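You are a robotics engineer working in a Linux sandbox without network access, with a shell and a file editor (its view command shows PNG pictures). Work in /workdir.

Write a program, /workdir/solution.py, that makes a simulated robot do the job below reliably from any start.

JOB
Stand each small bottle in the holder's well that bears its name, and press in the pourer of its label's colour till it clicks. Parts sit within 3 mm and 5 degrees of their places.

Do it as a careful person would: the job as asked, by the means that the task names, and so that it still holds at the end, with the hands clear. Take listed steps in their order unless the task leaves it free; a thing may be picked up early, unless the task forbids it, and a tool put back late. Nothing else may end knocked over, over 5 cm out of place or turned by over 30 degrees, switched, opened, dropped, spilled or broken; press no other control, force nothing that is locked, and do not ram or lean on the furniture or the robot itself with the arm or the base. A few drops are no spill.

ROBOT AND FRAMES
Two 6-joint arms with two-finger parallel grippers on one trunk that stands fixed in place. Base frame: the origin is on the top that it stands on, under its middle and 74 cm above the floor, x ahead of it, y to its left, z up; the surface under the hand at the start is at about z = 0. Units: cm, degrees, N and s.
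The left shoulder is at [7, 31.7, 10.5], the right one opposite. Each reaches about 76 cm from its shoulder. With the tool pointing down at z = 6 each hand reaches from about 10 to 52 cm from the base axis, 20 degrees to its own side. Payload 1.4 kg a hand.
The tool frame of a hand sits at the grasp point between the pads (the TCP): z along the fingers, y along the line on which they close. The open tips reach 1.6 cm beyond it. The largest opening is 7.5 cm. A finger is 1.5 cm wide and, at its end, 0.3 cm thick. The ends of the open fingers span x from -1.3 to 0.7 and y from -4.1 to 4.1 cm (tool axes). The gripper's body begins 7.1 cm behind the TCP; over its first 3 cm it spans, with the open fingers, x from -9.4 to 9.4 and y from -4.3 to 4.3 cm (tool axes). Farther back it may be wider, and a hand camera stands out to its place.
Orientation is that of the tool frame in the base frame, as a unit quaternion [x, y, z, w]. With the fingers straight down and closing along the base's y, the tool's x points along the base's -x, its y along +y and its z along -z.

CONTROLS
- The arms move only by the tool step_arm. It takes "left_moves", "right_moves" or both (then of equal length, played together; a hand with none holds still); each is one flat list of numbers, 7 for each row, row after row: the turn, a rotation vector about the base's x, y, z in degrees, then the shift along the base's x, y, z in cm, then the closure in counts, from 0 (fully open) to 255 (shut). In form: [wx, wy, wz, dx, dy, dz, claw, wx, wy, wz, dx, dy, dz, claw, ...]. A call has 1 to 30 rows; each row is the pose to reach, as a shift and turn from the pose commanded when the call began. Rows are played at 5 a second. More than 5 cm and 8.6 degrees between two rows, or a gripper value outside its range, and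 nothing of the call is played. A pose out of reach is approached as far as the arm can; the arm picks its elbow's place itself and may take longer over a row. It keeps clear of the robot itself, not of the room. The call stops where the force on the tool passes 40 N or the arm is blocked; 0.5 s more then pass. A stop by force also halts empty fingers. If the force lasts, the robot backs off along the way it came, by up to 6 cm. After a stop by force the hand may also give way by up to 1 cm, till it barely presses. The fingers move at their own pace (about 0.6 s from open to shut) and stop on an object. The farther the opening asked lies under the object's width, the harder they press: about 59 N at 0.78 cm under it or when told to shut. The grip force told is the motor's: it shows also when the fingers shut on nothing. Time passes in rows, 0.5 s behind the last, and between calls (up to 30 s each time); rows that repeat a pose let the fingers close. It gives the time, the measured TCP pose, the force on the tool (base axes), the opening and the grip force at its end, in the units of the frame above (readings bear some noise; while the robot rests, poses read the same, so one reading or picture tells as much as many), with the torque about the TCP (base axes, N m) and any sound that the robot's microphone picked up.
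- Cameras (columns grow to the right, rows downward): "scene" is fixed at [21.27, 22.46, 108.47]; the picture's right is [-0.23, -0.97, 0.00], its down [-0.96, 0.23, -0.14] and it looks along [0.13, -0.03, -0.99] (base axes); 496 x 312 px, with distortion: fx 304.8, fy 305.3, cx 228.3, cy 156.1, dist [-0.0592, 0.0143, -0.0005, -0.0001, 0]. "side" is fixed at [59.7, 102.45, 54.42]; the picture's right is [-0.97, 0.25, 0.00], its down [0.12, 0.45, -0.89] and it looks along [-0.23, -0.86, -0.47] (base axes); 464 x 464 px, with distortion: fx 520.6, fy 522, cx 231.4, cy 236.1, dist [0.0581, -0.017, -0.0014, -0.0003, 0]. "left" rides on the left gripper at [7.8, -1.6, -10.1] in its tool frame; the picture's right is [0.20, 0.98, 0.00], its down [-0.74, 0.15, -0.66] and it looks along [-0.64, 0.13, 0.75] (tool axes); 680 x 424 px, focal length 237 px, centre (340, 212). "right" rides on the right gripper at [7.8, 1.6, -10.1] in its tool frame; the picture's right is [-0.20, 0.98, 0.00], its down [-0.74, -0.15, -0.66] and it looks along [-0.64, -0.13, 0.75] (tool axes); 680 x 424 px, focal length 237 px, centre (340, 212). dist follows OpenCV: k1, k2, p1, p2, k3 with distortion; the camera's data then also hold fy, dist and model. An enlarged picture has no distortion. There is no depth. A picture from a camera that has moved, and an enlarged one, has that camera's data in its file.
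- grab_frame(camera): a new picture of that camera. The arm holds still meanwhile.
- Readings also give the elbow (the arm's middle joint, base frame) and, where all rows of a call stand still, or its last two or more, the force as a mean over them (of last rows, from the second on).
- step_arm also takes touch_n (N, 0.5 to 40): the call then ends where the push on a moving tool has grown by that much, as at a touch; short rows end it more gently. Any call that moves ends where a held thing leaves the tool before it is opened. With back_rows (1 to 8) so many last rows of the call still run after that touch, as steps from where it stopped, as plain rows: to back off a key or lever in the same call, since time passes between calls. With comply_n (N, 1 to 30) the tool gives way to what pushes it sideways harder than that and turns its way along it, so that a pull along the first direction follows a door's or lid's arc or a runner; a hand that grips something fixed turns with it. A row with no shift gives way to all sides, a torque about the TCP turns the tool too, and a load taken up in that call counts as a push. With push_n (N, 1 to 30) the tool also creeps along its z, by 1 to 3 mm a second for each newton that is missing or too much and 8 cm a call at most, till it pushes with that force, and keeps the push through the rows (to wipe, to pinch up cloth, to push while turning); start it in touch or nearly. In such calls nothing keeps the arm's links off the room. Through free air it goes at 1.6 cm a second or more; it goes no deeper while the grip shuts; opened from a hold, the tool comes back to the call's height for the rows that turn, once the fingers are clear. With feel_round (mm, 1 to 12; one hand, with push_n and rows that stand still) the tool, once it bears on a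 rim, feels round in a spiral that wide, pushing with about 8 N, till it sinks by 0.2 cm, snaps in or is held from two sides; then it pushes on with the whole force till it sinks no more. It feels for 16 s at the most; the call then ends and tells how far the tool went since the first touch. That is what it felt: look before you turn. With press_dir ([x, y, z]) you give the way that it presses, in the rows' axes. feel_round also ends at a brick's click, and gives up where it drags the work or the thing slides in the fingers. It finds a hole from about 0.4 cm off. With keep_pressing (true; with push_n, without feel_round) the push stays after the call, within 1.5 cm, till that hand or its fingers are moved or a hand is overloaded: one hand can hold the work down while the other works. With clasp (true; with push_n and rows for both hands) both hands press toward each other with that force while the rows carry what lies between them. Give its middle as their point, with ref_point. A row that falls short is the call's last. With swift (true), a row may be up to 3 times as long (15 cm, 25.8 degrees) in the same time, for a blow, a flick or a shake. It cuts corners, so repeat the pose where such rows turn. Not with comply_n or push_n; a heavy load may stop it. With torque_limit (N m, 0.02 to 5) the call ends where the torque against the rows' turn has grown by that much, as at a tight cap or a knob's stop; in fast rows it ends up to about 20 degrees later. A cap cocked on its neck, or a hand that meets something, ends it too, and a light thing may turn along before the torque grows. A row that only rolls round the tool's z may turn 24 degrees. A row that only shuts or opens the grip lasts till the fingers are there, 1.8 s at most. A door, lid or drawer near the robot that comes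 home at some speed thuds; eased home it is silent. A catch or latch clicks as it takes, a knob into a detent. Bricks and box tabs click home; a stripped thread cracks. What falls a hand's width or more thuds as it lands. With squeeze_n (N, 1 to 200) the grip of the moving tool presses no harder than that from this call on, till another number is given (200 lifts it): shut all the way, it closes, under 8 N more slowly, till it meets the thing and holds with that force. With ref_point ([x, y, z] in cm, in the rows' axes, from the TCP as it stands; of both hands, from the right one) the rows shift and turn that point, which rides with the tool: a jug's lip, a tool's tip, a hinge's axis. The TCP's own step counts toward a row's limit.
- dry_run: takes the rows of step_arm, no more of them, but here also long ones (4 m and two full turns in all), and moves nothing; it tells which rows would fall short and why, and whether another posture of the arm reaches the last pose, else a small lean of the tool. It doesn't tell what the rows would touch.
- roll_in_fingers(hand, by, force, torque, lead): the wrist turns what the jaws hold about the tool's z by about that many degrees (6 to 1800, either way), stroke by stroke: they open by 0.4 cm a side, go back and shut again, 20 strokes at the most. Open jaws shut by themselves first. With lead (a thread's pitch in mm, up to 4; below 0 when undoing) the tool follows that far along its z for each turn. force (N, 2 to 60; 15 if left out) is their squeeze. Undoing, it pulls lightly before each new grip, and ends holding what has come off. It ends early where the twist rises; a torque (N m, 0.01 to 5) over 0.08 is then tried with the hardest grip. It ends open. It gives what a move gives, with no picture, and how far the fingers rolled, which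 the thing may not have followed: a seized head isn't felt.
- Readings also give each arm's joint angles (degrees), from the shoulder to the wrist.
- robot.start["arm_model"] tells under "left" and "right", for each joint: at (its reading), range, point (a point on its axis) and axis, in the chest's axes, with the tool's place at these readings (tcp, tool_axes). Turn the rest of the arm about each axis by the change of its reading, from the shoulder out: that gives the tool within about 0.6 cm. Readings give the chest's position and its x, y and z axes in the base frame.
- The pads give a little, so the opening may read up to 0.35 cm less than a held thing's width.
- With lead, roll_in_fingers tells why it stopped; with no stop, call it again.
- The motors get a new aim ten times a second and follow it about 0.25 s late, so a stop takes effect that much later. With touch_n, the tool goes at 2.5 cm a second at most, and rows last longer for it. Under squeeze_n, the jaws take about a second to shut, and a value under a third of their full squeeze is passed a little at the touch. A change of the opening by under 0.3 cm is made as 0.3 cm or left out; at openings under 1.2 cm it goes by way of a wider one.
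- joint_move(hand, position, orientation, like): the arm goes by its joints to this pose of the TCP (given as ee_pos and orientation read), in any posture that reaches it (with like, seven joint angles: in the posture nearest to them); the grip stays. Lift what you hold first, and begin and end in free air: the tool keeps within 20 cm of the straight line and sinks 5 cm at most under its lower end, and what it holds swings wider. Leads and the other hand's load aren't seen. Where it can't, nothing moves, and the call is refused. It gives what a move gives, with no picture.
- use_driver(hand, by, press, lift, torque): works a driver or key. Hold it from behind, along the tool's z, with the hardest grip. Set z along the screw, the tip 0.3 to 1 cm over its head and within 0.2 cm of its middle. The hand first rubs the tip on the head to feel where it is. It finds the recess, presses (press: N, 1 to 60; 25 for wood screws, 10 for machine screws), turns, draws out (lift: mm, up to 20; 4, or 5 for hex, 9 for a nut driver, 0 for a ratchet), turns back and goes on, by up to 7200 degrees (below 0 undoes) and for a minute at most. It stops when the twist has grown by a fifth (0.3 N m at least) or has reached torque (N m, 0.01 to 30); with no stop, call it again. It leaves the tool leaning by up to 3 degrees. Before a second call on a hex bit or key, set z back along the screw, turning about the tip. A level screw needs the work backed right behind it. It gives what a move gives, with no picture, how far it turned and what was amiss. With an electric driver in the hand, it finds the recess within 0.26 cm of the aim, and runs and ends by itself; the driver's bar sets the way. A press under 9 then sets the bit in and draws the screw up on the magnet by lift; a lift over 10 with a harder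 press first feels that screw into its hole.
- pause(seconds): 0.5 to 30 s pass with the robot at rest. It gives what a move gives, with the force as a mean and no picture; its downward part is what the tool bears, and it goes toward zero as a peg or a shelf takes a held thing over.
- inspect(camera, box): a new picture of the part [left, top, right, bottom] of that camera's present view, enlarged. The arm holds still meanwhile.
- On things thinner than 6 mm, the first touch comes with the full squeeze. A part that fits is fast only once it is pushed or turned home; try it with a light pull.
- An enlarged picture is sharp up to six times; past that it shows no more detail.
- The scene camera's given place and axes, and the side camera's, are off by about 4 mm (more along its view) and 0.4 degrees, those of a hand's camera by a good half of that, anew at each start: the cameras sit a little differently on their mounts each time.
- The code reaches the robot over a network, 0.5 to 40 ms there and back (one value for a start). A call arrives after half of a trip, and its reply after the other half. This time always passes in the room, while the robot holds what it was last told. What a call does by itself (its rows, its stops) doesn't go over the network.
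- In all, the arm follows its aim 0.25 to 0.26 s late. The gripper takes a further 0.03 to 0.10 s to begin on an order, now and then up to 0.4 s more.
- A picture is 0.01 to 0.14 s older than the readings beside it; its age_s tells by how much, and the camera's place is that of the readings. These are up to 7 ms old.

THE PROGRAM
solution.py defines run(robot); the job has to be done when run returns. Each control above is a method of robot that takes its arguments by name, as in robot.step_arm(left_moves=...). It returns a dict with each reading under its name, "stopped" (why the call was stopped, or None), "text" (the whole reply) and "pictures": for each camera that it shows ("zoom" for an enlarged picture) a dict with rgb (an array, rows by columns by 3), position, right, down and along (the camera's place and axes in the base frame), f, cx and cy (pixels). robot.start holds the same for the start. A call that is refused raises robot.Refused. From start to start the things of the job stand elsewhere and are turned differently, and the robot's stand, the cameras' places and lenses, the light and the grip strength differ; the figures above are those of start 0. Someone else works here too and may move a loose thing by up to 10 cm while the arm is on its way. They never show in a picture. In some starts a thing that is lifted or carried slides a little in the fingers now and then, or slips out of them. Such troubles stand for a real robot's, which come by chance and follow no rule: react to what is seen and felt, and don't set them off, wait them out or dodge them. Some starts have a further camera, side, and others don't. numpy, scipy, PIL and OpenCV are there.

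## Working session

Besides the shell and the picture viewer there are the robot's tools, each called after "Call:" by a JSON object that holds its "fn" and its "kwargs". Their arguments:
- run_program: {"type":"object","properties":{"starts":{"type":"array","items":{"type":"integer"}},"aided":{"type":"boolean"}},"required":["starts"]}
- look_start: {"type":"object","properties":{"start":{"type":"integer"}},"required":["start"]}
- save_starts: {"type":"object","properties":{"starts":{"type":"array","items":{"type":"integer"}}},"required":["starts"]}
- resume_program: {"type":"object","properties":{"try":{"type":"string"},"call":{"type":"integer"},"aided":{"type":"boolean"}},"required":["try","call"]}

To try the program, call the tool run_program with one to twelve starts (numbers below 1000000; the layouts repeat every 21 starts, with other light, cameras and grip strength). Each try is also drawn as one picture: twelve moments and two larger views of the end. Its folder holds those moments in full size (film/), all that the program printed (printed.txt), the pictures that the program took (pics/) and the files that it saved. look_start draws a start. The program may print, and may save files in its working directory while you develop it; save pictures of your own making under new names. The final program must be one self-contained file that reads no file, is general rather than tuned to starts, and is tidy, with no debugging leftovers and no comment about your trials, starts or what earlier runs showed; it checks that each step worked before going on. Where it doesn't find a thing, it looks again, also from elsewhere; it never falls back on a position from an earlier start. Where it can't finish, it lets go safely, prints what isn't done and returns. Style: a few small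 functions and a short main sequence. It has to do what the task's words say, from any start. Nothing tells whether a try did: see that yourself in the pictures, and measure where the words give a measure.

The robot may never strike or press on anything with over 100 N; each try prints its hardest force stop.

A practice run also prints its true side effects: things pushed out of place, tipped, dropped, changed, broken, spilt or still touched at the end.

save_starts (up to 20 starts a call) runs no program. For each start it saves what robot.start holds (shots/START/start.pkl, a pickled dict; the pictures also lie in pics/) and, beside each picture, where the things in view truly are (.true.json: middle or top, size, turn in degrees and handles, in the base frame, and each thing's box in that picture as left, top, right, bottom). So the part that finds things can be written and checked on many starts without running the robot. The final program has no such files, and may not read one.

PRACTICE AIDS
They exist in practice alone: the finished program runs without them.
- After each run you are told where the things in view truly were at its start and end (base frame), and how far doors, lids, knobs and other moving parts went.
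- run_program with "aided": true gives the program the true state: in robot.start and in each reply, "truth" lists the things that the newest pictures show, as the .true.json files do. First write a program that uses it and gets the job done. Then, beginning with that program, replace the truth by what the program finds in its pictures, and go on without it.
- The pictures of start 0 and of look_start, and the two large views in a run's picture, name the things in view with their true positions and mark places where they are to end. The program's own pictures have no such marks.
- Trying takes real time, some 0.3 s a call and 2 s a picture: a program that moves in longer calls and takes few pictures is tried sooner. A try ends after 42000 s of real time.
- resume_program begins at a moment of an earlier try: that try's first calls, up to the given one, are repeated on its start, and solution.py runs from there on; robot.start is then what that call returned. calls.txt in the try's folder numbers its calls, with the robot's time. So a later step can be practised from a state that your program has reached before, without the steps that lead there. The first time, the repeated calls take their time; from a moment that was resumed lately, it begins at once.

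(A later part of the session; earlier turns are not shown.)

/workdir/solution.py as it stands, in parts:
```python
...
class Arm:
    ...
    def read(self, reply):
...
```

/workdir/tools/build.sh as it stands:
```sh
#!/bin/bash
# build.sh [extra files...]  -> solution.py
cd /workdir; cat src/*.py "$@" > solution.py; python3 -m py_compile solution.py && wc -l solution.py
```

```bash
cd /workdir; cat src/g_moves.py src/h_job.py
```

```text
# ---------------------------------------------------------------- taking and setting down

BACK = {"bottle": 8, "pourer": 6}  # how far the hand stands off before and after a hold
WEIGHT = {"bottle": 3, "pourer": 0.2}
PLAY = {"bottle": 0.1, "pourer": 0.08}  # how well a thing is lined up with its place

# A way to hold a thing: a round part's pose in the thing's frame and in the tool's, its width, a cost, and the
# margins that may be left between the part and an open finger.
Grip = namedtuple("Grip", "part held width cost margins", defaults=[(1.05,)])


def pourer_grips(part, depth, width, cost, rolls=(0, 180)):
    """At a roll of 0 the camera is on the cork's side."""
    return [Grip(part, pose(depth * UP) @ inv(leaning((0, 0, 0), 0, lean, roll)), width, cost + abs(lean - 70) / 40,
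                 (1.1, 0.6, 0.3)) for roll in rolls for lean in (70, 30, 40, 50, 60, 80, 90, 100, 110, 120, 130)]


BOTTLE_GRIPS = [Grip(pose(height * UP), inv(leaning((0, 0, 0), 0, lean)), width, cost + abs(lean - 28) / 40)
                for height, width, cost in ((6.6, 5.4, 0), (11, 2.5, 2)) for lean in (28, 12, 20, 36, 44, 52, 60, 68)]
FALLEN_GRIPS = [Grip(pose(height * UP), inv(leaning((0, 0, 0), 0, lean, roll)), width, cost + abs(lean - 52) / 40)
                for height, width, cost in ((5, 5.4, 0), (6.6, 5.4, 0.3), (11, 2.5, 6)) for roll in (180, 0)
                for lean in (52, 44, 60, 68, 90, 105, 120)]
SPOUT_ROOT, SPOUT_END = pose((0.25, 0, 5.2), (0, 16, 0)), pose((0.8, 0, 6.6), (0, 28, 0))
CORK_IN_SIGHT = pourer_grips(pose(COLLAR * UP), 0.6, 3, 0, [0]) + pourer_grips(pose(COLLAR * UP), 1.1, 3, 1, [0])
POURER_GRIPS = (CORK_IN_SIGHT + pourer_grips(pose(COLLAR * UP), 0.6, 3, 0, [180])
                + pourer_grips(pose(COLLAR * UP), 1.1, 3, 1, [180])
                + pourer_grips(pose(0.55 * UP), 0.4, 1.5, 1.7) + pourer_grips(pose(0.55 * UP), 1.0, 1.5, 2.5)
                + pourer_grips(SPOUT_ROOT, 0.4, 0.7, 3.2) + pourer_grips(SPOUT_ROOT, 0.9, 0.7, 4)
                + pourer_grips(SPOUT_END, 0.4, 0.6, 3.7) + pourer_grips(SPOUT_END, 1.0, 0.6, 4.5)
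                + pourer_grips(SPOUT_END, 1.3, 0.6, 9))
ASTRIDE = [Grip(pose(6.1 * UP), pose((0, aside, 0)) @ inv(leaning((0, 0, 0), 0, lean, roll)), 1.2 + 2 * abs(aside),
                abs(lean - 10) / 5 + 4 * abs(aside), (1.7, 0.3))  # the tips are 1 cm over the collar
           for aside in (0, -0.55, 0.55) for lean in (4, 10, 16, 22, 28, 36) for roll in range(-90, 91, 30)]
Grasp = namedtuple("Grasp", "cost grip tool opening", defaults=(np.inf, None, None, None))


def spun(T, angles=range(0, 360, 10)):
    """Poses of a round thing turned about its axis; at 0 its x points as far down as it can."""
    y = unit(np.cross(T[:3, 2], [0.02, 0, -1]))
    return pose(T[:3, 3], np.c_[np.cross(y, T[:3, 2]), y, T[:3, 2]]) @ np.array([pose(turn=a * UP) for a in angles])


def appraise(arm, tools, kind, opening, things):
    """A cost for each tool pose at which the hand is to take or leave a thing; infinite where it cannot."""
    ways = [tools @ pose(-back * UP) for back in (0, 1, 3, BACK[kind])] + [raised(tools, 2), raised(tools, 4)]
    qs = np.array([arm.solve(way) for way in ways])
    costs, able = np.full(len(tools), np.inf), (slack(qs) > -2).all(0) & (np.abs(qs - qs[0]).max((0, 2)) < 50)
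    able[able] = arm.clearance(qs[0, able], [TABLE], opening) > 0.15
    if able.any():
        qs = qs[:, able]
        room = arm.clearance(qs.reshape(-1, 6), things, opening).reshape(len(ways), -1).min(0)
        strain = (2 * ramp(slack(qs[0]), 12, 0) + 4 * ramp(slack(qs).min(0), 6, -2)
                  + (qs[0, :, 4] / 50) ** 2 + (qs[0, :, 5] / 120) ** 2)
        costs[able] = np.where(room > -0.25, 1.5 * ramp(room, 2, 0) + 8 * ramp(room, 0.5, -0.25) + strain, np.inf)
    return costs


def choose_grasp(arm, thing, grips, others, destinations=None, inertia=0):
    """The best way to take a thing so that it can be left at one of the destinations.

    inertia is the cost of turning the hand away from where it stands.
    """
    best = Grasp()
    for grip in sorted(grips, key=lambda grip: grip.cost):
        if grip.cost >= best.cost:
            break
        tools, margins = spun(thing.pose @ grip.part) @ inv(grip.held), grip.margins
        tools = tools[arm.clearance(arm.solve(tools), [thing], grip.width + 2 * margins[-1]) > 0.05]
        if not len(tools):
            continue
        costs = np.array([appraise(arm, tools, thing.kind, grip.width + 2 * margin, others) for margin in margins])
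        costs = np.maximum(costs, costs[-1]) + 0.5 / np.array(margins)[:, None]  # they need room to shut, too
        costs += inertia * (np.degrees(Rotation.from_matrix((inv(arm.tool()) @ tools)[:, :3, :3]).magnitude()) > 15)
        margin, tool = np.unravel_index(costs.argmin(), costs.shape)
        cost, held = grip.cost + costs.min(), inv(tools[tool]) @ thing.pose
        if cost < best.cost and destinations is not None:
            cost += appraise(arm, destinations @ inv(held), thing.kind, grip.width + 2, others).min()
        if cost < best.cost and all(arm.admits(tools[tool] @ pose(-back * UP)) for back in (0, BACK[thing.kind])):
            best = Grasp(cost, grip, tools[tool], grip.width + 2 * margins[margin])
    return best


def rest_on(holder, pourer, view):
    """A picture tells depth poorly: shift a pourer along the view, and tip it, till it is out of the wood."""
    points, radii = np.r_[SPOUT, [0.6 * UP]], np.r_[SPOUT_RADII[:, 0], 0.7]
    ray = unit(view.pose[:3, 3] - pourer.middle())

    def changed(x):
        return moved(pourer, np.r_[0.3 * x[0] * ray, 4 * np.cross(ray, x[1:])])

    def misses(x):
        return np.r_[x, 20 * np.minimum(distance(holder, apply(changed(x), points)) - radii, 0)]

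    pourer.pose = changed(least_squares(misses, np.zeros(4)).x)


def refine(bench, thing, spread):
    """Correct a thing's pose, its neighbours' and the hand's by a look; gives the views and its outlines' shares."""
    arm, spreads = bench.arm, {bench.holder: None}
    for other in bench.loose.values():
        if distance(other, thing.middle()) < 6:
            spreads[other] = (0.1, 0.1, 0.03, 0.1, 0.1, 0.1) if bench.placed(other) else (0.3, 0.3, 0.03, 0.1, 0.1, 2)
    if thing.kind == "bottle":
        spreads[thing] = (spread, spread, 0.03, 0.5, 0.5, 0.1 + spread * tilt(thing.pose) / 9)
    elif bench.placed(thing):
        spreads[thing] = (0.1, 0.1, 0.4, 3, 3, 0.1)
    elif thing.middle()[2] < 2:
        spreads[thing] = (spread, spread, 0.03, 0.5, 0.5, 10 * spread)
    else:
        spreads[thing] = (spread, spread, 0.15, 2, 2, 0.1 + tilt(thing.pose) / 10)
    views = hand_views(arm, (thing.middle(), spread + (6.5 if thing.kind == "bottle" else 4.5)))
    for view, corners, side in itertools.product(views, FINGER_SHADOWS, (-1, 1)):
        view.cover(apply(arm.tool(), (corners + [0, arm.opening / 2, 0]) * [1, side, 1]))
    return views, look(arm, views, spreads, (0.25, 0.4), 1.5 * spread)[0][thing].max(0)


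def fits_better(bench, views, pourer, rival):
    """Whether a rival fits the survey and these views clearly better; from close by, the spout tells the most."""
    poses = np.array([pourer.pose, rival.pose])
    return np.diff(pourer_match(views + bench.views, pourer.colour, poses) + 0.2 * spout_match(views, poses)) > 0.5


def sight(bench, thing, spread):
    """Look at a thing from close by, and seek it round about if it does not fit; gives the views."""
    placed = bench.placed(thing)
    views, (body, end) = refine(bench, thing, spread)
    if not placed and (body < 0.35 or thing.kind == "pourer" and end < 0.7 and spread > 0.3):
        places = GRID[norm((GRID - thing.middle())[..., :2], axis=-1) < (12 if body < 0.35 else 2)]
        rival, sureness = SPOTTERS[thing.kind](views, thing.colour, places, bench.around(thing, TABLE))
        if sureness > 0.15 and (body < 0.35 or fits_better(bench, views, thing, rival)):
            thing.pose, thing.votes = rival.pose, 0
            views, (body, end) = refine(bench, thing, 0.5)
    if body < 0.35:
        raise Setback(f"the {thing} is not where it was")
    if thing.kind == "pourer":
        rest_on(bench.holder, thing, views[0])
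    return views


def reach_for(bench, thing, grips, destinations=None):
    """Put the open fingers round a thing, looking at it again on the way; gives the grip."""
    arm, stand_off = bench.arm, pose(-BACK[thing.kind] * UP)
    for attempt in range(5):
        _, grip, tool, opening = choose_grasp(arm, thing, grips, bench.around(thing, TABLE), destinations, attempt)
        if not grip:
            raise NoWay(f"there is no way to reach the {thing}")
        arm.grip(opening)
        miss = gap(arm.tool(), tool @ stand_off)
        if attempt and norm(miss[:3]) < 3 and norm(miss[3:]) < 16:
            break
        travel(arm, arm.solve(tool @ stand_off), bench.around())
        expected, views = thing.pose, sight(bench, thing, 0.7)
        if thing.kind == "pourer":
            turn_spout(views, thing)
        if attempt and norm(gap(expected, thing.pose) * [1, 1, 1, 0.04, 0.04, 0.04]) < 0.6:
            break
    else:
        raise Setback(f"the hand found no good stand at the {thing}")
    arm.glide(tool @ pose(-2.5 * UP), 1.2)
    arm.settle(tool @ pose(-2.5 * UP), 0.25, 2)
    sight(bench, thing, 0.3)
    planned, tool = tool, aligned(tool @ grip.held, thing.pose @ grip.part) @ inv(grip.held)
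    if norm(gap(planned, tool) * [1, 1, 1, 0.1, 0.1, 0.1]) > 1.3:
        raise Setback(f"the {thing} has moved")
    tight = opening - grip.width < 2
    for back in (2.5, 1.7, 0.9, 0) if tight else (2.5, 0):
        arm.settle(tool @ pose(-back * UP), 0.1 if tight else 0.2, 4)
    if norm(gap(arm.tool(), tool)[:3]) > 1.5:
        raise Setback(f"the fingers did not get round the {thing}")
    return grip


def take(bench, thing, grips, destinations):
    """Grip a thing and lift it."""
    arm = bench.arm
    grips = [grip._replace(cost=grip.cost + 1.5 * bench.misses[str(thing), grip.width]) for grip in grips]
    grip = reach_for(bench, thing, grips, destinations)
    arm.grip(0)
    if arm.opening < 0.2 or abs(arm.opening - grip.width) > 0.6:
        bench.misses[str(thing), grip.width] += 1
        raise Setback(f"the fingers missed the {thing}")
    thing.pose = inv(arm.tool()) @ thing.pose
    thing.pose[1, 3] -= (thing.pose @ grip.part)[1, 3]
    arm.load, arm.burden = thing, WEIGHT[thing.kind]
    arm.glide(raised(arm.tool(), 4), 1)


def bring(bench, destinations, height, tolls=0):
    """Bring the load to hover over the best of the destinations, and give that one."""
    arm, load = bench.arm, bench.arm.load
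    costs = appraise(arm, raised(destinations, 0.4) @ inv(load.pose), load.kind, arm.opening + 2, bench.around(TABLE))
    costs += tolls + norm((destinations - arm.held())[:, :2, 3], axis=1) / 40
    if not np.isfinite(costs.min()):
        raise Setback(f"the {load} cannot be brought to its place as it is held")
    goal = raised(destinations[costs.argmin()], height) @ inv(load.pose)
    if load.kind == "bottle" and tilt(arm.held()) < 30:
        carry(arm, goal, bench.around())
    else:
        travel(arm, arm.solve(goal), bench.around())
    return destinations[costs.argmin()]


def watch(bench, host, reach):
    """See how the load lies in the fingers, and where it is to go in; tells whether both were seen."""
    arm, load, before = bench.arm, bench.arm.load, bench.arm.load.pose
    doubt = 0.1 if host and host.kind == "bottle" else 0.3  # a level view tells depth worse than the joints do
    spreads = {bench.holder: None, load: doubt * np.array([1, 0.25, 1, 4, 6, 4])}
    if host:
        spreads.setdefault(host, (0.05, 0.05, 0.02, 0.2, 0.2, 0.01))
    views = hand_views(arm, (apply(arm.held(), 5 * UP), 7) if load.kind == "bottle" else (apply(arm.held(), -UP), 5.5))
    shares = look(arm, views, spreads, (doubt, 2 * doubt), reach)[0]
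    if shares[load].max() < 0.3:
        load.pose = before
    return min(shares[thing].max() for thing in (load, host or load)) >= 0.3


def line_up(bench, host, hover, within):
    """Hold the load at a pose in the host's frame, as the camera shows it; gives that pose in the base frame."""
    arm = bench.arm
    for attempt in range(6):
        if not watch(bench, host, 0.4 if attempt else 1.0) and not watch(bench, host, 1.5):
            raise Setback(f"the {arm.load} or its place is not seen")
        goal = aligned(arm.held(), host.pose @ hover)
        miss = gap(arm.held(), goal)
        if attempt and norm(miss * [1, 1, 0.3, 0.04, 0.04, 0]) < within * (1 + attempt / 4):
            break
        if norm(miss[:3]) > 0.7:
            arm.glide(goal @ inv(arm.load.pose), 1)
        arm.settle(goal, 0.7 * within, 4)
    return goal


def lower(arm, start, depth, forces=()):
    """Lower the load from the pose start till it bears on something, and urge it on; gives how far it went."""
    for down in np.arange(0.4, depth + 1.3, 0.4):
        arm.settle(raised(start, -down), 0, 1, 0)
        gone = (start - arm.held())[2, 3]
        if gone > depth or down - gone > 0.6:
            break
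    for force in forces:
        if gone < depth - 0.3:
            arm.bear(arm.solve(raised(start, -gone - 0.1) @ inv(arm.load.pose)), force)
            gone = (start - arm.held())[2, 3]
    return gone


def feed(bench, host, home, depth, enough):
    """Lower the load by depth into its home in the host, or till only enough is left, and let go of it.

    The camera is least sure along its view, so that is where the hand feels for the opening.
    """
    arm, load = bench.arm, bench.arm.load
    along = unit(apply(inv(host.pose) @ arm.tool(), arm.lens[:3, 3]) - home[:3, 3]) * [-1, -1, 0]
    for offset in (-0.05, 0.25, -0.35, 0.55, -0.65):
        start = line_up(bench, host, pose(depth * UP + offset * unit(along)) @ home, PLAY[load.kind])
        if lower(arm, start, depth - 0.1, (3, 5, 6, 6)) > depth - enough:
            arm.bear(arm.q, 0)
            watch(bench, host, 0.6)
            x, y, z = (arm.held() - host.pose @ home)[:3, 3]
            if np.hypot(x, y) < 0.9 and z < enough:
                return let_go(bench, raised(host.pose @ home, z if load.kind == "pourer" else 0))
        arm.burden = WEIGHT[load.kind]
        arm.glide(raised(start, 0.3) @ inv(load.pose), 0.5)
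    raise Setback(f"the {load} did not go in")


def let_go(bench, place):
    """Open the fingers, draw the hand back and see that the load stays at its place."""
    arm, load = bench.arm, bench.arm.load
    arm.bear(arm.q, 0)
    load.pose, arm.load = aligned(arm.held(), place), None
    arm.grip(min(arm.opening + 2.2, FULL_OPENING))
    arm.glide(arm.tool() @ pose(-BACK[load.kind] * UP))
    sight(bench, load, 0.5)


def free_places(bench, thing, lying):
    """Poses in which a thing can be left on the table, and what it will cost to take it from there."""
    arm, others = bench.arm, bench.around(thing, TABLE) + bench.full_wells()
    rest, grip, yaws, size = {("pourer", True): (LYING["pourer"], CORK_IN_SIGHT[0], (-85, 0, 85), 4.5),
                              ("bottle", True): (LYING["bottle"], FALLEN_GRIPS[0], (-100, 180, 100), 8),
                              ("bottle", False): (pose(), BOTTLE_GRIPS[0], (-85, 0, 85), 4.5)}[thing.kind, lying]
    spots = apply(bench.holder.pose, cuboid(range(-39, 40, 3), range(-21, 16, 3), [0]))
    ahead = unit((spots - arm.base[:3, 3])[:, :2]) @ unit((bench.holder.pose - arm.base)[:2, 3])
    spots = spots[(ahead > 0.35) & (norm(spots, axis=1) > 19) & (norm((spots - arm.base[:3, 3])[:, :2], axis=1) > 20)]
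    room = np.min([distance(other, spots + UP) for other in others], 0) - size
    poses = np.array([pose(spot, (heading_of(arm, spot) + yaw) * UP) @ rest for spot in spots for yaw in yaws])
    costs = appraise(arm, poses @ grip.part @ inv(grip.held), thing.kind, grip.width + 2.2, others).reshape(-1, 3)
    costs += np.where(room > 0, 5 * ramp(room, 5.5, 0) + norm(spots - thing.pose[:3, 3], axis=1) / 40, np.inf)[:, None]
    best = [3 * spot + way for way in range(3) for spot in np.argsort(costs[:, way])[:6] if costs[spot, way] < np.inf]
    if not best:
        raise NoWay("there is no free place on the table")
    return np.concatenate([spun(T, range(0, 360, 15)) for T in poses[best]]), np.repeat(costs.ravel()[best], 24)


# ---------------------------------------------------------------- the job

def set_aside(bench, thing, lying=False):
    """Leave a thing at a free place on the table; a bottle upright, unless it is to lie."""
    arm, (places, costs) = bench.arm, free_places(bench, thing, lying or thing.kind == "pourer")
    if not arm.load:
        grips = POURER_GRIPS if thing.kind == "pourer" else FALLEN_GRIPS if fallen(thing) else BOTTLE_GRIPS
        take(bench, thing, grips, places)
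    drops = (0, 0.8, 1.6)
    place = bring(bench, np.concatenate([raised(places, drop) for drop in drops]), 3,
                  np.concatenate([costs + 6 * drop for drop in drops]))
    watch(bench, None, 1.0)
    start = aligned(arm.held(), raised(place, 1))
    arm.glide(start @ inv(thing.pose), 1)
    lower(arm, start, 0.8)
    thing.votes = 0
    let_go(bench, raised(place, places[0, 2, 3] - place[2, 3]))


def turn_round(bench, bottle):
    """Lay a fallen bottle with its mouth toward the arm, which can then stand it up."""
    set_aside(bench, bottle, lying=True)


def stand(bench, bottle):
    """Stand a bottle in the well that bears its name."""
    well = bench.well(bottle.colour)
    take(bench, bottle, BOTTLE_GRIPS, spun(well))
    bring(bench, spun(well), 4)
    feed(bench, bench.holder, inv(bench.holder.pose) @ well, HOLDER_TOP - WELL_FLOOR + 0.6, 0.7)


def insert(bench, pourer):
    """Put a pourer's cork into its bottle."""
    bottle = bench.loose["bottle", pourer.colour]
    bottle.pose = bench.well(bottle.colour)
    take(bench, pourer, CORK_IN_SIGHT, spun(bottle.pose @ SEAT))
    bring(bench, spun(bottle.pose @ SEAT), CORK + 2)
    feed(bench, bottle, SEAT, CORK + 0.4, 1.2)


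def press(bench, pourer):
    """Press on a pourer's collar, on both sides of its spout, a little harder each time till it clicks."""
    arm, seat = bench.arm, bench.loose["bottle", pourer.colour].pose @ SEAT
    grip = reach_for(bench, pourer, ASTRIDE)
    arm.grip(grip.width + 0.2)
    touch = pose(apply(seat, 5.1 * UP), arm.tool()[:3, :3]) @ pose(-grip.held[:3, 3])
    arm.glide(touch, 0.5)
    q = arm.solve(raised(touch, -0.2))
    for force in range(6, 43, 4):
        arm.bear(q, force)
        if bench.clicked(pourer):
            break
    arm.bear(q, 0)
    pourer.pose = aligned(pourer.pose, seat)
    arm.glide(raised(touch, 1))
    arm.grip(grip.width + 2 * grip.margins[0])
    arm.glide(arm.tool() @ pose(-5 * UP))
    if not bench.clicked(pourer):
        raise Setback(f"the {pourer} did not click")
    sight(bench, pourer, 0.4)
    pourer.pose = aligned(pourer.pose, seat)


def awkward(bench, pourer):
    """Whether a pourer is in a well, or is much better set aside than taken straight to its bottle."""
    arm, others, seats = bench.arm, bench.around(pourer, TABLE), spun(bench.well(pourer.colour) @ SEAT)
    if bench.in_well(pourer):
        return True
    straight = choose_grasp(arm, pourer, CORK_IN_SIGHT, others + bench.full_wells(), seats).cost
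    return (straight > 5 + 3 * bench.tries[set_aside, str(pourer)]
            and straight >= choose_grasp(arm, pourer, POURER_GRIPS, others).cost + 4)


def open_steps(bench):
    """The steps that are worth trying now, the most fitting first."""
    parts = [thing for thing in bench.loose.values() if thing.kind != "block"]
    astray = [thing for thing in parts if not bench.placed(thing)]
    for thing in astray:
        if awkward(bench, thing) if thing.kind == "pourer" else bench.in_well(thing):
            yield set_aside, thing
    for thing in parts:
        if thing not in astray:
            if thing.kind == "pourer" and not bench.clicked(thing):
                yield press, thing
            continue
        if fallen(thing):
            yield from ((set_aside, thing), (turn_round, thing))
        elif thing.kind == "bottle" and not any(bench.in_well(other, [thing.colour]) for other in astray):
            yield stand, thing
        if thing.kind == "pourer" and bench.placed(bench.loose.get(("bottle", thing.colour))):
            yield insert, thing
        for other in sorted(astray, key=lambda other: distance(other, thing.middle()))[1:]:
            if distance(other, thing.middle()) < 8:
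                yield set_aside, other


def back_out(bench):
    """Leave what is still held at a free place, or at least on what is under it, and draw the open hand back."""
    arm = bench.arm
    if arm.load and arm.opening > 0.2 and "left the tool" not in str(arm.reply["stopped"]):
        with suppress(Setback):
            arm.glide(raised(arm.tool(), 2.5), 1)
        for lying in (False, False, True):
            with suppress(Setback):
                if arm.load:
                    return set_aside(bench, arm.load, lying and tilt(arm.held()) > 45)
        with suppress(Setback):
            if arm.load and arm.opening > 0.2:
                lower(arm, arm.held(), 20)
    if arm.load:
        arm.load.pose, arm.load = arm.held(), None
    with suppress(Setback):
        arm.bear(arm.q, 0)
    with suppress(Setback):
        arm.grip(min(arm.opening + 3.5, FULL_OPENING))
    for _ in range(2):
        with suppress(Setback):
            arm.glide(arm.tool() @ pose(-3 * UP))


def recover(bench, doubted):
    """After a setback: get the hand empty and clear, and look at everything anew."""
    for _ in range(3):
        back_out(bench)
        with suppress(Setback):
            return bench.survey(doubted)
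    raise Setback("the hand cannot get clear to look round")


def advance(bench):
    """Do the first open step that can be done; tells whether there was one."""
    for step, thing in open_steps(bench):
        if bench.tries[step, str(thing)] < 5:
            try:
                step(bench, thing)
            except NoWay:
                continue
            except Setback as setback:
                print(f"Setback: {setback}.")
                bench.patience -= 1
                recover(bench, thing)
            bench.tries[step, str(thing)] += 1
            return True
    return False


def undone(bench):
    """What is still missing from the job."""
    for colour in COLOURS:
        bottle, pourer = (bench.loose.get((kind, colour)) for kind in ("bottle", "pourer"))
        if not bench.placed(bottle):
            yield f"the {colour} bottle is not in its well"
        if not (bench.placed(pourer) and bench.clicked(pourer)):
            yield f"the {colour} pourer has not clicked into its bottle"


def work(bench):
    """Look round and do what can be done, three times at most; then raise the hand."""
    for _ in range(3):
        bench.tries.clear()
        bench.survey()
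        while bench.patience and advance(bench):
            pass
        if not (bench.patience and any(undone(bench))):
            break
    travel(bench.arm, lookout(bench.arm, heading_of(bench.arm, bench.holder.pose[:3, 3])), bench.around())


def run(robot):
    bench = Bench(robot)
    try:
        bench.prepare()
        work(bench)
    except Setback as setback:
        print(f"Stopped: {setback}.")
    for lack in undone(bench):
        print(f"Not done: {lack}.")
```

```bash
cd /workdir; cp -r src src_044; tools/build.sh; python3 - <<'E'
import ast,re
s=open('/workdir/solution.py').read()
t=ast.parse(s)
names=[]
for n in ast.walk(t):
    if isinstance(n,(ast.FunctionDef,ast.ClassDef)): names.append(n.name)
for n in t.body:
    if isinstance(n,ast.Assign):
        for x in ast.walk(n.targets[0]):
            if isinstance(x,ast.Name): names.append(x.id)
    if isinstance(n,(ast.Import,ast.ImportFrom)):
        for a in n.names: names.append(a.asname or a.name)
print('unused:',[n for n in names if len(re.findall(r'\b'+n+r'\b',s))<2])
print('long:',[i for i,l in enumerate(s.split('\n')) if len(l)>120])
print(re.findall(r'.*(?:open\(|truth|pickle|imwrite|debug|TODO).*',s))
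E
grep -n "print(" solution.py
```

```text
1520 solution.py
unused: ['run', '__str__']
long: []
[]
1482:                print(f"Setback: {setback}.")
1518:        print(f"Stopped: {setback}.")
1520:        print(f"Not done: {lack}.")
```

Call:
{"fn": "run_program", "kwargs": {"starts": [160,161,162,163,164,165,166,168,169,170,171,173]}}

```text
start 160: the program ran to its end; ended at 865 s after 631 calls; force stops 0; side effects: none; picture: runs/045_start160/film.png
truly, at the start (base frame, cm): spiced rum bottle middle [15.4, 10.7, 5.9], turned -142.0 degrees; peach syrup bottle middle [33.9, -1.6, 5.9], turned -90.0 degrees; basil syrup bottle middle [57.7, -32.3, 5.9], turned 91.0 degrees; cacao syrup bottle middle [16.7, -36.7, 5.9], turned 74.0 degrees; blue pourer middle [42.5, -13.0, 1.5], turned -101.0 degrees; orange pourer middle [14.5, -9.6, 1.5], turned 44.0 degrees; green pourer middle [34.6, -38.8, 1.5], turned -170.0 degrees; red pourer middle [25.0, 8.9, 1.5], turned -47.0 degrees; pourer block middle [20.5, -21.9, 1.4], turned -45.0 degrees; leaflet middle [54.3, 3.9, 13.3], turned -47.0 degrees
truly, at the end (base frame, cm): spiced rum bottle middle [20.4, -4.0, 6.9], turned -151.0 degrees; peach syrup bottle middle [26.3, -10.0, 6.9], turned -155.0 degrees; basil syrup bottle middle [32.4, -16.0, 6.9], turned 75.0 degrees; cacao syrup bottle middle [38.4, -22.1, 6.9], turned 134.0 degrees; blue pourer middle [20.4, -4.0, 14.8], turned 13.0 degrees; orange pourer middle [26.3, -10.0, 14.8], turned 26.0 degrees; green pourer middle [32.4, -16.0, 14.8], turned 85.0 degrees; red pourer middle [38.4, -22.1, 14.8], turned -8.0 degrees; pourer block middle [20.5, -21.9, 1.4], turned -45.0 degrees

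start 161: the program ran to its end; ended at 903 s after 617 calls; force stops 0; side effects: none; picture: runs/045_start161/film.png
truly, at the start (base frame, cm): spiced rum bottle middle [17.6, 4.6, 5.9], turned 28.0 degrees; peach syrup bottle middle [20.6, -8.7, 5.9], turned 40.0 degrees; basil syrup bottle middle [24.4, -38.6, 5.9], turned 151.0 degrees; cacao syrup bottle middle [60.3, -46.9, 5.9], turned -70.0 degrees; blue pourer middle [39.0, -1.7, 1.5], turned 41.0 degrees; orange pourer middle [36.6, -24.9, 1.5], turned -146.0 degrees; green pourer middle [60.7, -30.1, 1.5], turned 141.0 degrees; red pourer middle [48.2, -12.6, 1.5], turned 62.0 degrees; pourer block middle [31.1, -25.5, 1.4], turned -45.0 degrees; leaflet middle [53.4, 6.8, 13.3], turned -51.0 degrees
truly, at the end (base frame, cm): spiced rum bottle middle [30.9, -7.7, 6.9], turned -4.0 degrees; peach syrup bottle middle [37.0, -13.7, 6.9], turned 9.0 degrees; basil syrup bottle middle [43.0, -19.7, 6.9], turned -178.0 degrees; cacao syrup bottle middle [48.9, -25.6, 6.9], turned -9.0 degrees; blue pourer middle [30.9, -7.6, 14.8], turned 122.0 degrees; orange pourer middle [37.0, -13.7, 14.8], turned 43.0 degrees; green pourer middle [43.0, -19.7, 14.8], turned -17.0 degrees; red pourer middle [49.0, -25.6, 14.8], turned -31.0 degrees; pourer block middle [31.1, -25.5, 1.4], turned -45.0 degrees

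start 162: the program ran to its end; ended at 956 s after 709 calls; force stops 0; side effects: none; picture: runs/045_start162/film.png
truly, at the start (base frame, cm): spiced rum bottle middle [31.5, 5.8, 5.9], turned 54.0 degrees; peach syrup bottle middle [17.0, -13.3, 5.9], turned 1.0 degrees; basil syrup bottle middle [42.4, -36.7, 5.9], turned 92.0 degrees; cacao syrup bottle middle [52.5, -46.7, 5.9], turned -160.0 degrees; blue pourer middle [51.0, -14.9, 1.5], turned -99.0 degrees; orange pourer middle [14.5, 1.7, 1.5], turned -179.0 degrees; green pourer middle [15.5, -21.9, 1.5], turned 44.0 degrees; red pourer middle [38.1, -1.1, 1.5], turned -162.0 degrees; pourer block middle [31.1, -25.5, 1.4], turned -45.0 degrees; leaflet middle [57.2, 3.2, 13.3], turned -43.0 degrees
truly, at the end (base frame, cm): spiced rum bottle middle [30.9, -7.7, 6.9], turned 45.0 degrees; peach syrup bottle middle [37.0, -13.5, 6.9], turned -38.0 degrees; basil syrup bottle middle [40.2, -24.4, 6.8], turned 92.0 degrees; cacao syrup bottle middle [49.0, -25.7, 6.9], turned -132.0 degrees; blue pourer middle [30.9, -7.6, 14.8], turned 24.0 degrees; orange pourer middle [36.9, -13.5, 14.8], turned 150.0 degrees; green pourer middle [15.5, -21.9, 1.5], turned 44.0 degrees; red pourer middle [49.0, -25.7, 14.8], turned 5.0 degrees; pourer block middle [31.1, -25.3, 1.4], turned -44.0 degrees
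Setback: the arm was stopped: stopped in row 11 (right hand): the held thing left the tool; the commanded pose is now the measured one.
Not done: the green bottle is not in its well.
Not done: the green pourer has not clicked into its bottle.

start 163: the program ran to its end; ended at 819 s after 844 calls; force stops 0; side effects: none; picture: runs/045_start163/film.png
truly, at the start (base frame, cm): spiced rum bottle middle [32.5, 4.7, 5.9], turned 33.0 degrees; peach syrup bottle middle [9.7, -10.0, 5.9], turned -39.0 degrees; basil syrup bottle middle [51.6, -12.0, 5.9], turned 25.0 degrees; cacao syrup bottle middle [48.2, -35.7, 5.9], turned -74.0 degrees; blue pourer middle [45.5, -5.6, 1.5], turned -20.0 degrees; orange pourer middle [18.9, 10.0, 1.5], turned 113.0 degrees; green pourer middle [32.4, -27.0, 4.8], turned -147.0 degrees; red pourer middle [38.6, -15.1, 3.0], turned 47.0 degrees; pourer block middle [30.1, -25.8, 1.4], turned -27.0 degrees; leaflet middle [53.7, 11.1, 13.3], turned -42.0 degrees
truly, at the end (base frame, cm): spiced rum bottle middle [27.4, -4.1, 6.9], turned 37.0 degrees; peach syrup bottle middle [33.4, -10.2, 6.9], turned -101.0 degrees; basil syrup bottle middle [39.3, -16.1, 6.9], turned -6.0 degrees; cacao syrup bottle middle [45.4, -22.1, 6.9], turned -76.0 degrees; blue pourer middle [27.5, -4.1, 14.8], turned 26.0 degrees; orange pourer middle [33.4, -10.1, 14.8], turned 97.0 degrees; green pourer middle [39.3, -16.2, 14.8], turned -115.0 degrees; red pourer middle [45.4, -22.1, 14.8], turned -14.0 degrees; pourer block middle [30.1, -25.9, 1.4], turned -27.0 degrees

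start 164: the program ran to its end; ended at 870 s after 622 calls; force stops 0; side effects: none; picture: runs/045_start164/film.png
truly, at the start (base frame, cm): spiced rum bottle middle [20.0, -1.3, 5.9], turned 82.0 degrees; peach syrup bottle middle [18.3, -35.2, 5.9], turned 109.0 degrees; basil syrup bottle middle [49.2, -16.6, 5.9], turned 60.0 degrees; cacao syrup bottle middle [57.2, -40.7, 5.9], turned 60.0 degrees; blue pourer middle [38.6, -47.7, 1.5], turned -151.0 degrees; orange pourer middle [39.6, -22.5, 5.0], turned -79.0 degrees; green pourer middle [34.7, -6.8, 1.5], turned 153.0 degrees; red pourer middle [33.1, -17.2, 5.0], turned 163.0 degrees; leaflet middle [63.2, -2.8, 13.3], turned -49.0 degrees; pourer block middle [27.6, -29.0, 1.4], turned -45.0 degrees
truly, at the end (base frame, cm): spiced rum bottle middle [27.4, -11.2, 6.9], turned 49.0 degrees; peach syrup bottle middle [33.4, -17.1, 6.9], turned 156.0 degrees; basil syrup bottle middle [39.3, -23.2, 6.9], turned 21.0 degrees; cacao syrup bottle middle [45.4, -29.2, 6.9], turned 49.0 degrees; blue pourer middle [27.5, -11.2, 14.8], turned 15.0 degrees; orange pourer middle [33.5, -17.1, 14.8], turned -13.0 degrees; green pourer middle [39.4, -23.2, 14.8], turned -1.0 degrees; red pourer middle [45.3, -29.2, 14.8], turned -165.0 degrees; pourer block middle [27.6, -29.0, 1.4], turned -45.0 degrees

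start 165: the program ran to its end; ended at 971 s after 684 calls; force stops 0; side effects: none; picture: runs/045_start165/film.png
truly, at the start (base frame, cm): spiced rum bottle middle [72.9, 29.0, 5.9], turned -26.0 degrees; peach syrup bottle middle [45.9, 37.1, 5.9], turned -69.0 degrees; basil syrup bottle middle [24.4, -4.6, 5.9], turned -151.0 degrees; cacao syrup bottle middle [16.0, 2.0, 5.9], turned -17.0 degrees; blue pourer middle [48.1, 8.3, 1.5], turned -170.0 degrees; orange pourer middle [28.5, 37.0, 1.5], turned 160.0 degrees; green pourer middle [28.1, 15.6, 1.5], turned 109.0 degrees; red pourer middle [38.4, 0.7, 1.5], turned -177.0 degrees; pourer block middle [31.1, 25.5, 1.4], turned -135.0 degrees; leaflet middle [60.2, -2.4, 13.3], turned -134.0 degrees
truly, at the end (base frame, cm): spiced rum bottle middle [48.9, 25.6, 6.9], turned -14.0 degrees; peach syrup bottle middle [43.0, 19.6, 6.9], turned -46.0 degrees; basil syrup bottle middle [37.0, 13.6, 6.9], turned -47.0 degrees; cacao syrup bottle middle [31.0, 7.5, 6.9], turned 78.0 degrees; blue pourer middle [49.0, 25.7, 14.8], turned 29.0 degrees; orange pourer middle [43.0, 19.6, 14.8], turned 110.0 degrees; green pourer middle [37.0, 13.6, 14.8], turned -20.0 degrees; red pourer middle [31.0, 7.5, 14.8], turned -27.0 degrees; pourer block middle [31.1, 25.5, 1.4], turned -135.0 degrees
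Setback: the blue bottle or its place is not seen.

start 166: the program ran to its end; ended at 897 s after 697 calls; force stops 0; side effects: none; picture: runs/045_start166/film.png
truly, at the start (base frame, cm): spiced rum bottle middle [28.0, 12.0, 5.9], turned 135.0 degrees; peach syrup bottle middle [35.3, 3.8, 5.9], turned 42.0 degrees; basil syrup bottle middle [40.1, -4.6, 5.9], turned -82.0 degrees; cacao syrup bottle middle [70.0, -15.4, 5.9], turned 144.0 degrees; blue pourer middle [52.2, -54.4, 1.5], turned 24.0 degrees; orange pourer middle [39.4, -49.8, 1.5], turned -112.0 degrees; green pourer middle [21.7, 3.7, 1.5], turned 112.0 degrees; red pourer middle [16.8, -17.5, 1.5], turned -68.0 degrees; pourer block middle [31.1, -25.5, 1.4], turned -45.0 degrees; leaflet middle [53.4, 11.6, 13.3], turned -37.0 degrees
truly, at the end (base frame, cm): spiced rum bottle middle [31.0, -7.6, 6.9], turned 113.0 degrees; peach syrup bottle middle [37.0, -13.7, 6.9], turned -1.0 degrees; basil syrup bottle middle [43.0, -19.6, 6.9], turned -131.0 degrees; cacao syrup bottle middle [49.0, -25.6, 6.9], turned 168.0 degrees; blue pourer middle [31.0, -7.6, 14.8], turned 33.0 degrees; orange pourer middle [37.0, -13.7, 14.8], turned -87.0 degrees; green pourer middle [43.0, -19.6, 14.8], turned 24.0 degrees; red pourer middle [49.0, -25.6, 14.8], turned -4.0 degrees; pourer block middle [31.1, -25.5, 1.4], turned -45.0 degrees
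Setback: the orange pourer is not where it was.

start 168: the program ran to its end; ended at 964 s after 670 calls; force stops 0; side effects: none; picture: runs/045_start168/film.png
truly, at the start (base frame, cm): spiced rum bottle middle [64.8, 38.5, 5.9], turned -44.0 degrees; peach syrup bottle middle [23.2, 47.2, 5.9], turned 101.0 degrees; basil syrup bottle middle [15.1, -2.6, 5.9], turned 103.0 degrees; cacao syrup bottle middle [36.1, 12.8, 5.9], turned -69.0 degrees; blue pourer middle [47.0, 20.4, 1.5], turned 143.0 degrees; orange pourer middle [57.6, 44.7, 1.5], turned 96.0 degrees; green pourer middle [53.9, 42.4, 1.4], turned -153.0 degrees; red pourer middle [44.9, 26.0, 1.5], turned -15.0 degrees; pourer block middle [24.0, 32.5, 1.4], turned -135.0 degrees; leaflet middle [56.0, 5.7, 13.3], turned -138.0 degrees
truly, at the end (base frame, cm): spiced rum bottle middle [41.9, 32.7, 6.9], turned -54.0 degrees; peach syrup bottle middle [35.8, 26.7, 6.9], turned 80.0 degrees; basil syrup bottle middle [29.9, 20.7, 6.9], turned -168.0 degrees; cacao syrup bottle middle [23.8, 14.7, 6.9], turned -142.0 degrees; blue pourer middle [41.9, 32.7, 14.8], turned 10.0 degrees; orange pourer middle [35.8, 26.7, 14.8], turned -21.0 degrees; green pourer middle [29.9, 20.7, 14.8], turned -38.0 degrees; red pourer middle [23.9, 14.7, 14.8], turned 21.0 degrees; pourer block middle [24.0, 32.5, 1.4], turned -135.0 degrees; leaflet middle [56.0, 5.7, 13.3], turned -138.0 degrees
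Setback: the arm was stopped: stopped in row 22 (left hand): the held thing left the tool; the commanded pose is now the measured one.

start 169: the program ran to its end; ended at 1174 s after 854 calls; force stops 0; side effects: none; picture: runs/045_start169/film.png
truly, at the start (base frame, cm): spiced rum bottle middle [26.5, 12.8, 5.9], turned 95.0 degrees; peach syrup bottle middle [12.1, 6.2, 5.9], turned -68.0 degrees; basil syrup bottle middle [51.5, -9.6, 5.9], turned 152.0 degrees; cacao syrup bottle middle [43.7, -48.4, 5.9], turned 134.0 degrees; blue pourer middle [42.3, -20.3, 5.0], turned 15.0 degrees; orange pourer middle [33.9, 0.8, 1.5], turned 157.0 degrees; green pourer middle [54.5, -47.6, 1.5], turned -156.0 degrees; red pourer middle [34.0, -45.0, 1.5], turned 95.0 degrees; pourer block middle [31.1, -25.5, 1.4], turned -45.0 degrees; leaflet middle [64.2, 0.0, 13.3], turned -43.0 degrees
truly, at the end (base frame, cm): spiced rum bottle middle [30.9, -7.7, 6.9], turned 64.0 degrees; peach syrup bottle middle [37.0, -13.6, 6.9], turned -155.0 degrees; basil syrup bottle middle [43.0, -19.7, 6.9], turned 141.0 degrees; cacao syrup bottle middle [49.0, -25.6, 6.9], turned 148.0 degrees; blue pourer middle [31.0, -7.6, 14.8], turned 16.0 degrees; orange pourer middle [37.0, -13.6, 14.8], turned 80.0 degrees; green pourer middle [43.0, -19.7, 14.8], turned 18.0 degrees; red pourer middle [49.0, -25.6, 14.8], turned -38.0 degrees; pourer block middle [31.1, -25.5, 1.4], turned -45.0 degrees
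Setback: the arm was stopped: stopped in row 9 (right hand): the held thing left the tool; the commanded pose is now the measured one.
Setback: the arm was stopped: stopped in row 3 (right hand): the arm was blocked (hand on something outside); the commanded pose is now the measured one.
Setback: the arm was stopped: stopped in row 3 (right hand): the arm was blocked (hand on something outside); the commanded pose is now the measured one.
Setback: the fingers did not get round the red pourer.

start 170: the program ran to its end; ended at 802 s after 671 calls; force stops 0; side effects: none; picture: runs/045_start170/film.png
truly, at the start (base frame, cm): spiced rum bottle middle [66.3, 28.5, 5.9], turned 54.0 degrees; peach syrup bottle middle [63.2, 41.3, 5.9], turned -58.0 degrees; basil syrup bottle middle [42.4, 5.1, 5.9], turned 121.0 degrees; cacao syrup bottle middle [26.9, 36.2, 5.9], turned 122.0 degrees; blue pourer middle [20.2, 21.8, 1.5], turned 86.0 degrees; orange pourer middle [38.4, 41.3, 1.5], turned -124.0 degrees; green pourer middle [23.7, 12.4, 1.5], turned 103.0 degrees; red pourer middle [29.7, -4.7, 1.5], turned -144.0 degrees; pourer block middle [31.1, 25.5, 1.4], turned -135.0 degrees; leaflet middle [63.2, 0.0, 13.3], turned -138.0 degrees
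truly, at the end (base frame, cm): spiced rum bottle middle [49.0, 25.6, 6.9], turned 55.0 degrees; peach syrup bottle middle [43.0, 19.7, 6.9], turned -52.0 degrees; basil syrup bottle middle [36.9, 13.7, 6.9], turned 164.0 degrees; cacao syrup bottle middle [30.9, 7.6, 6.9], turned -10.0 degrees; blue pourer middle [48.9, 25.7, 14.8], turned 104.0 degrees; orange pourer middle [43.0, 19.7, 14.8], turned 78.0 degrees; green pourer middle [37.0, 13.7, 14.8], turned -5.0 degrees; red pourer middle [30.9, 7.6, 14.8], turned -59.0 degrees; pourer block middle [31.1, 25.5, 1.4], turned -135.0 degrees

start 171: the program ran to its end; ended at 841 s after 676 calls; force stops 0; side effects: none; picture: runs/045_start171/film.png
truly, at the start (base frame, cm): spiced rum bottle middle [8.9, 11.7, 5.9], turned -47.0 degrees; peach syrup bottle middle [28.6, 13.6, 5.9], turned 59.0 degrees; basil syrup bottle middle [33.1, -31.5, 5.9], turned 52.0 degrees; cacao syrup bottle middle [41.0, -0.1, 5.9], turned -60.0 degrees; blue pourer middle [44.8, -12.8, 1.5], turned 3.0 degrees; orange pourer middle [14.6, -6.2, 1.5], turned 110.0 degrees; green pourer middle [47.3, -27.5, 1.5], turned -37.0 degrees; red pourer middle [16.0, -25.0, 1.5], turned 122.0 degrees; pourer block middle [21.7, -15.4, 1.4], turned -46.0 degrees; leaflet middle [56.7, 9.9, 13.3], turned -53.0 degrees
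truly, at the end (base frame, cm): spiced rum bottle middle [23.9, -0.6, 6.9], turned -107.0 degrees; peach syrup bottle middle [29.8, -6.5, 6.9], turned -4.0 degrees; basil syrup bottle middle [35.9, -12.6, 6.9], turned 40.0 degrees; cacao syrup bottle middle [41.8, -18.5, 6.9], turned -60.0 degrees; blue pourer middle [23.9, -0.6, 14.8], turned 41.0 degrees; orange pourer middle [29.8, -6.5, 14.8], turned 87.0 degrees; green pourer middle [36.0, -12.5, 14.8], turned 35.0 degrees; red pourer middle [41.9, -18.5, 14.8], turned 16.0 degrees; pourer block middle [21.7, -15.4, 1.4], turned -46.0 degrees

start 173: the program ran to its end; ended at 869 s after 637 calls; force stops 0; side effects: none; picture: runs/045_start173/film.png
truly, at the start (base frame, cm): spiced rum bottle middle [18.5, 5.9, 5.9], turned 84.0 degrees; peach syrup bottle middle [28.9, 9.9, 5.9], turned -102.0 degrees; basil syrup bottle middle [60.7, -45.5, 5.9], turned 44.0 degrees; cacao syrup bottle middle [52.5, -38.8, 5.9], turned -154.0 degrees; blue pourer middle [44.7, -9.8, 1.5], turned 174.0 degrees; orange pourer middle [54.1, -14.6, 1.5], turned -162.0 degrees; green pourer middle [32.7, -33.8, 1.5], turned -149.0 degrees; red pourer middle [37.7, 0.4, 1.5], turned -140.0 degrees; pourer block middle [31.1, -25.5, 1.4], turned -45.0 degrees; leaflet middle [64.4, -2.0, 13.3], turned -45.0 degrees
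truly, at the end (base frame, cm): spiced rum bottle middle [30.9, -7.6, 6.9], turned 42.0 degrees; peach syrup bottle middle [36.9, -13.7, 6.9], turned -176.0 degrees; basil syrup bottle middle [43.0, -19.7, 6.9], turned 14.0 degrees; cacao syrup bottle middle [49.0, -25.6, 6.9], turned -157.0 degrees; blue pourer middle [30.9, -7.6, 14.8], turned 95.0 degrees; orange pourer middle [36.8, -13.6, 14.8], turned 116.0 degrees; green pourer middle [43.0, -19.7, 14.8], turned -2.0 degrees; red pourer middle [49.1, -25.5, 14.8], turned 13.0 degrees; pourer block middle [31.1, -25.5, 1.4], turned -45.0 degrees
Setback: the arm was stopped: stopped in row 13 (right hand): the held thing left the tool; the commanded pose is now the measured one.
```

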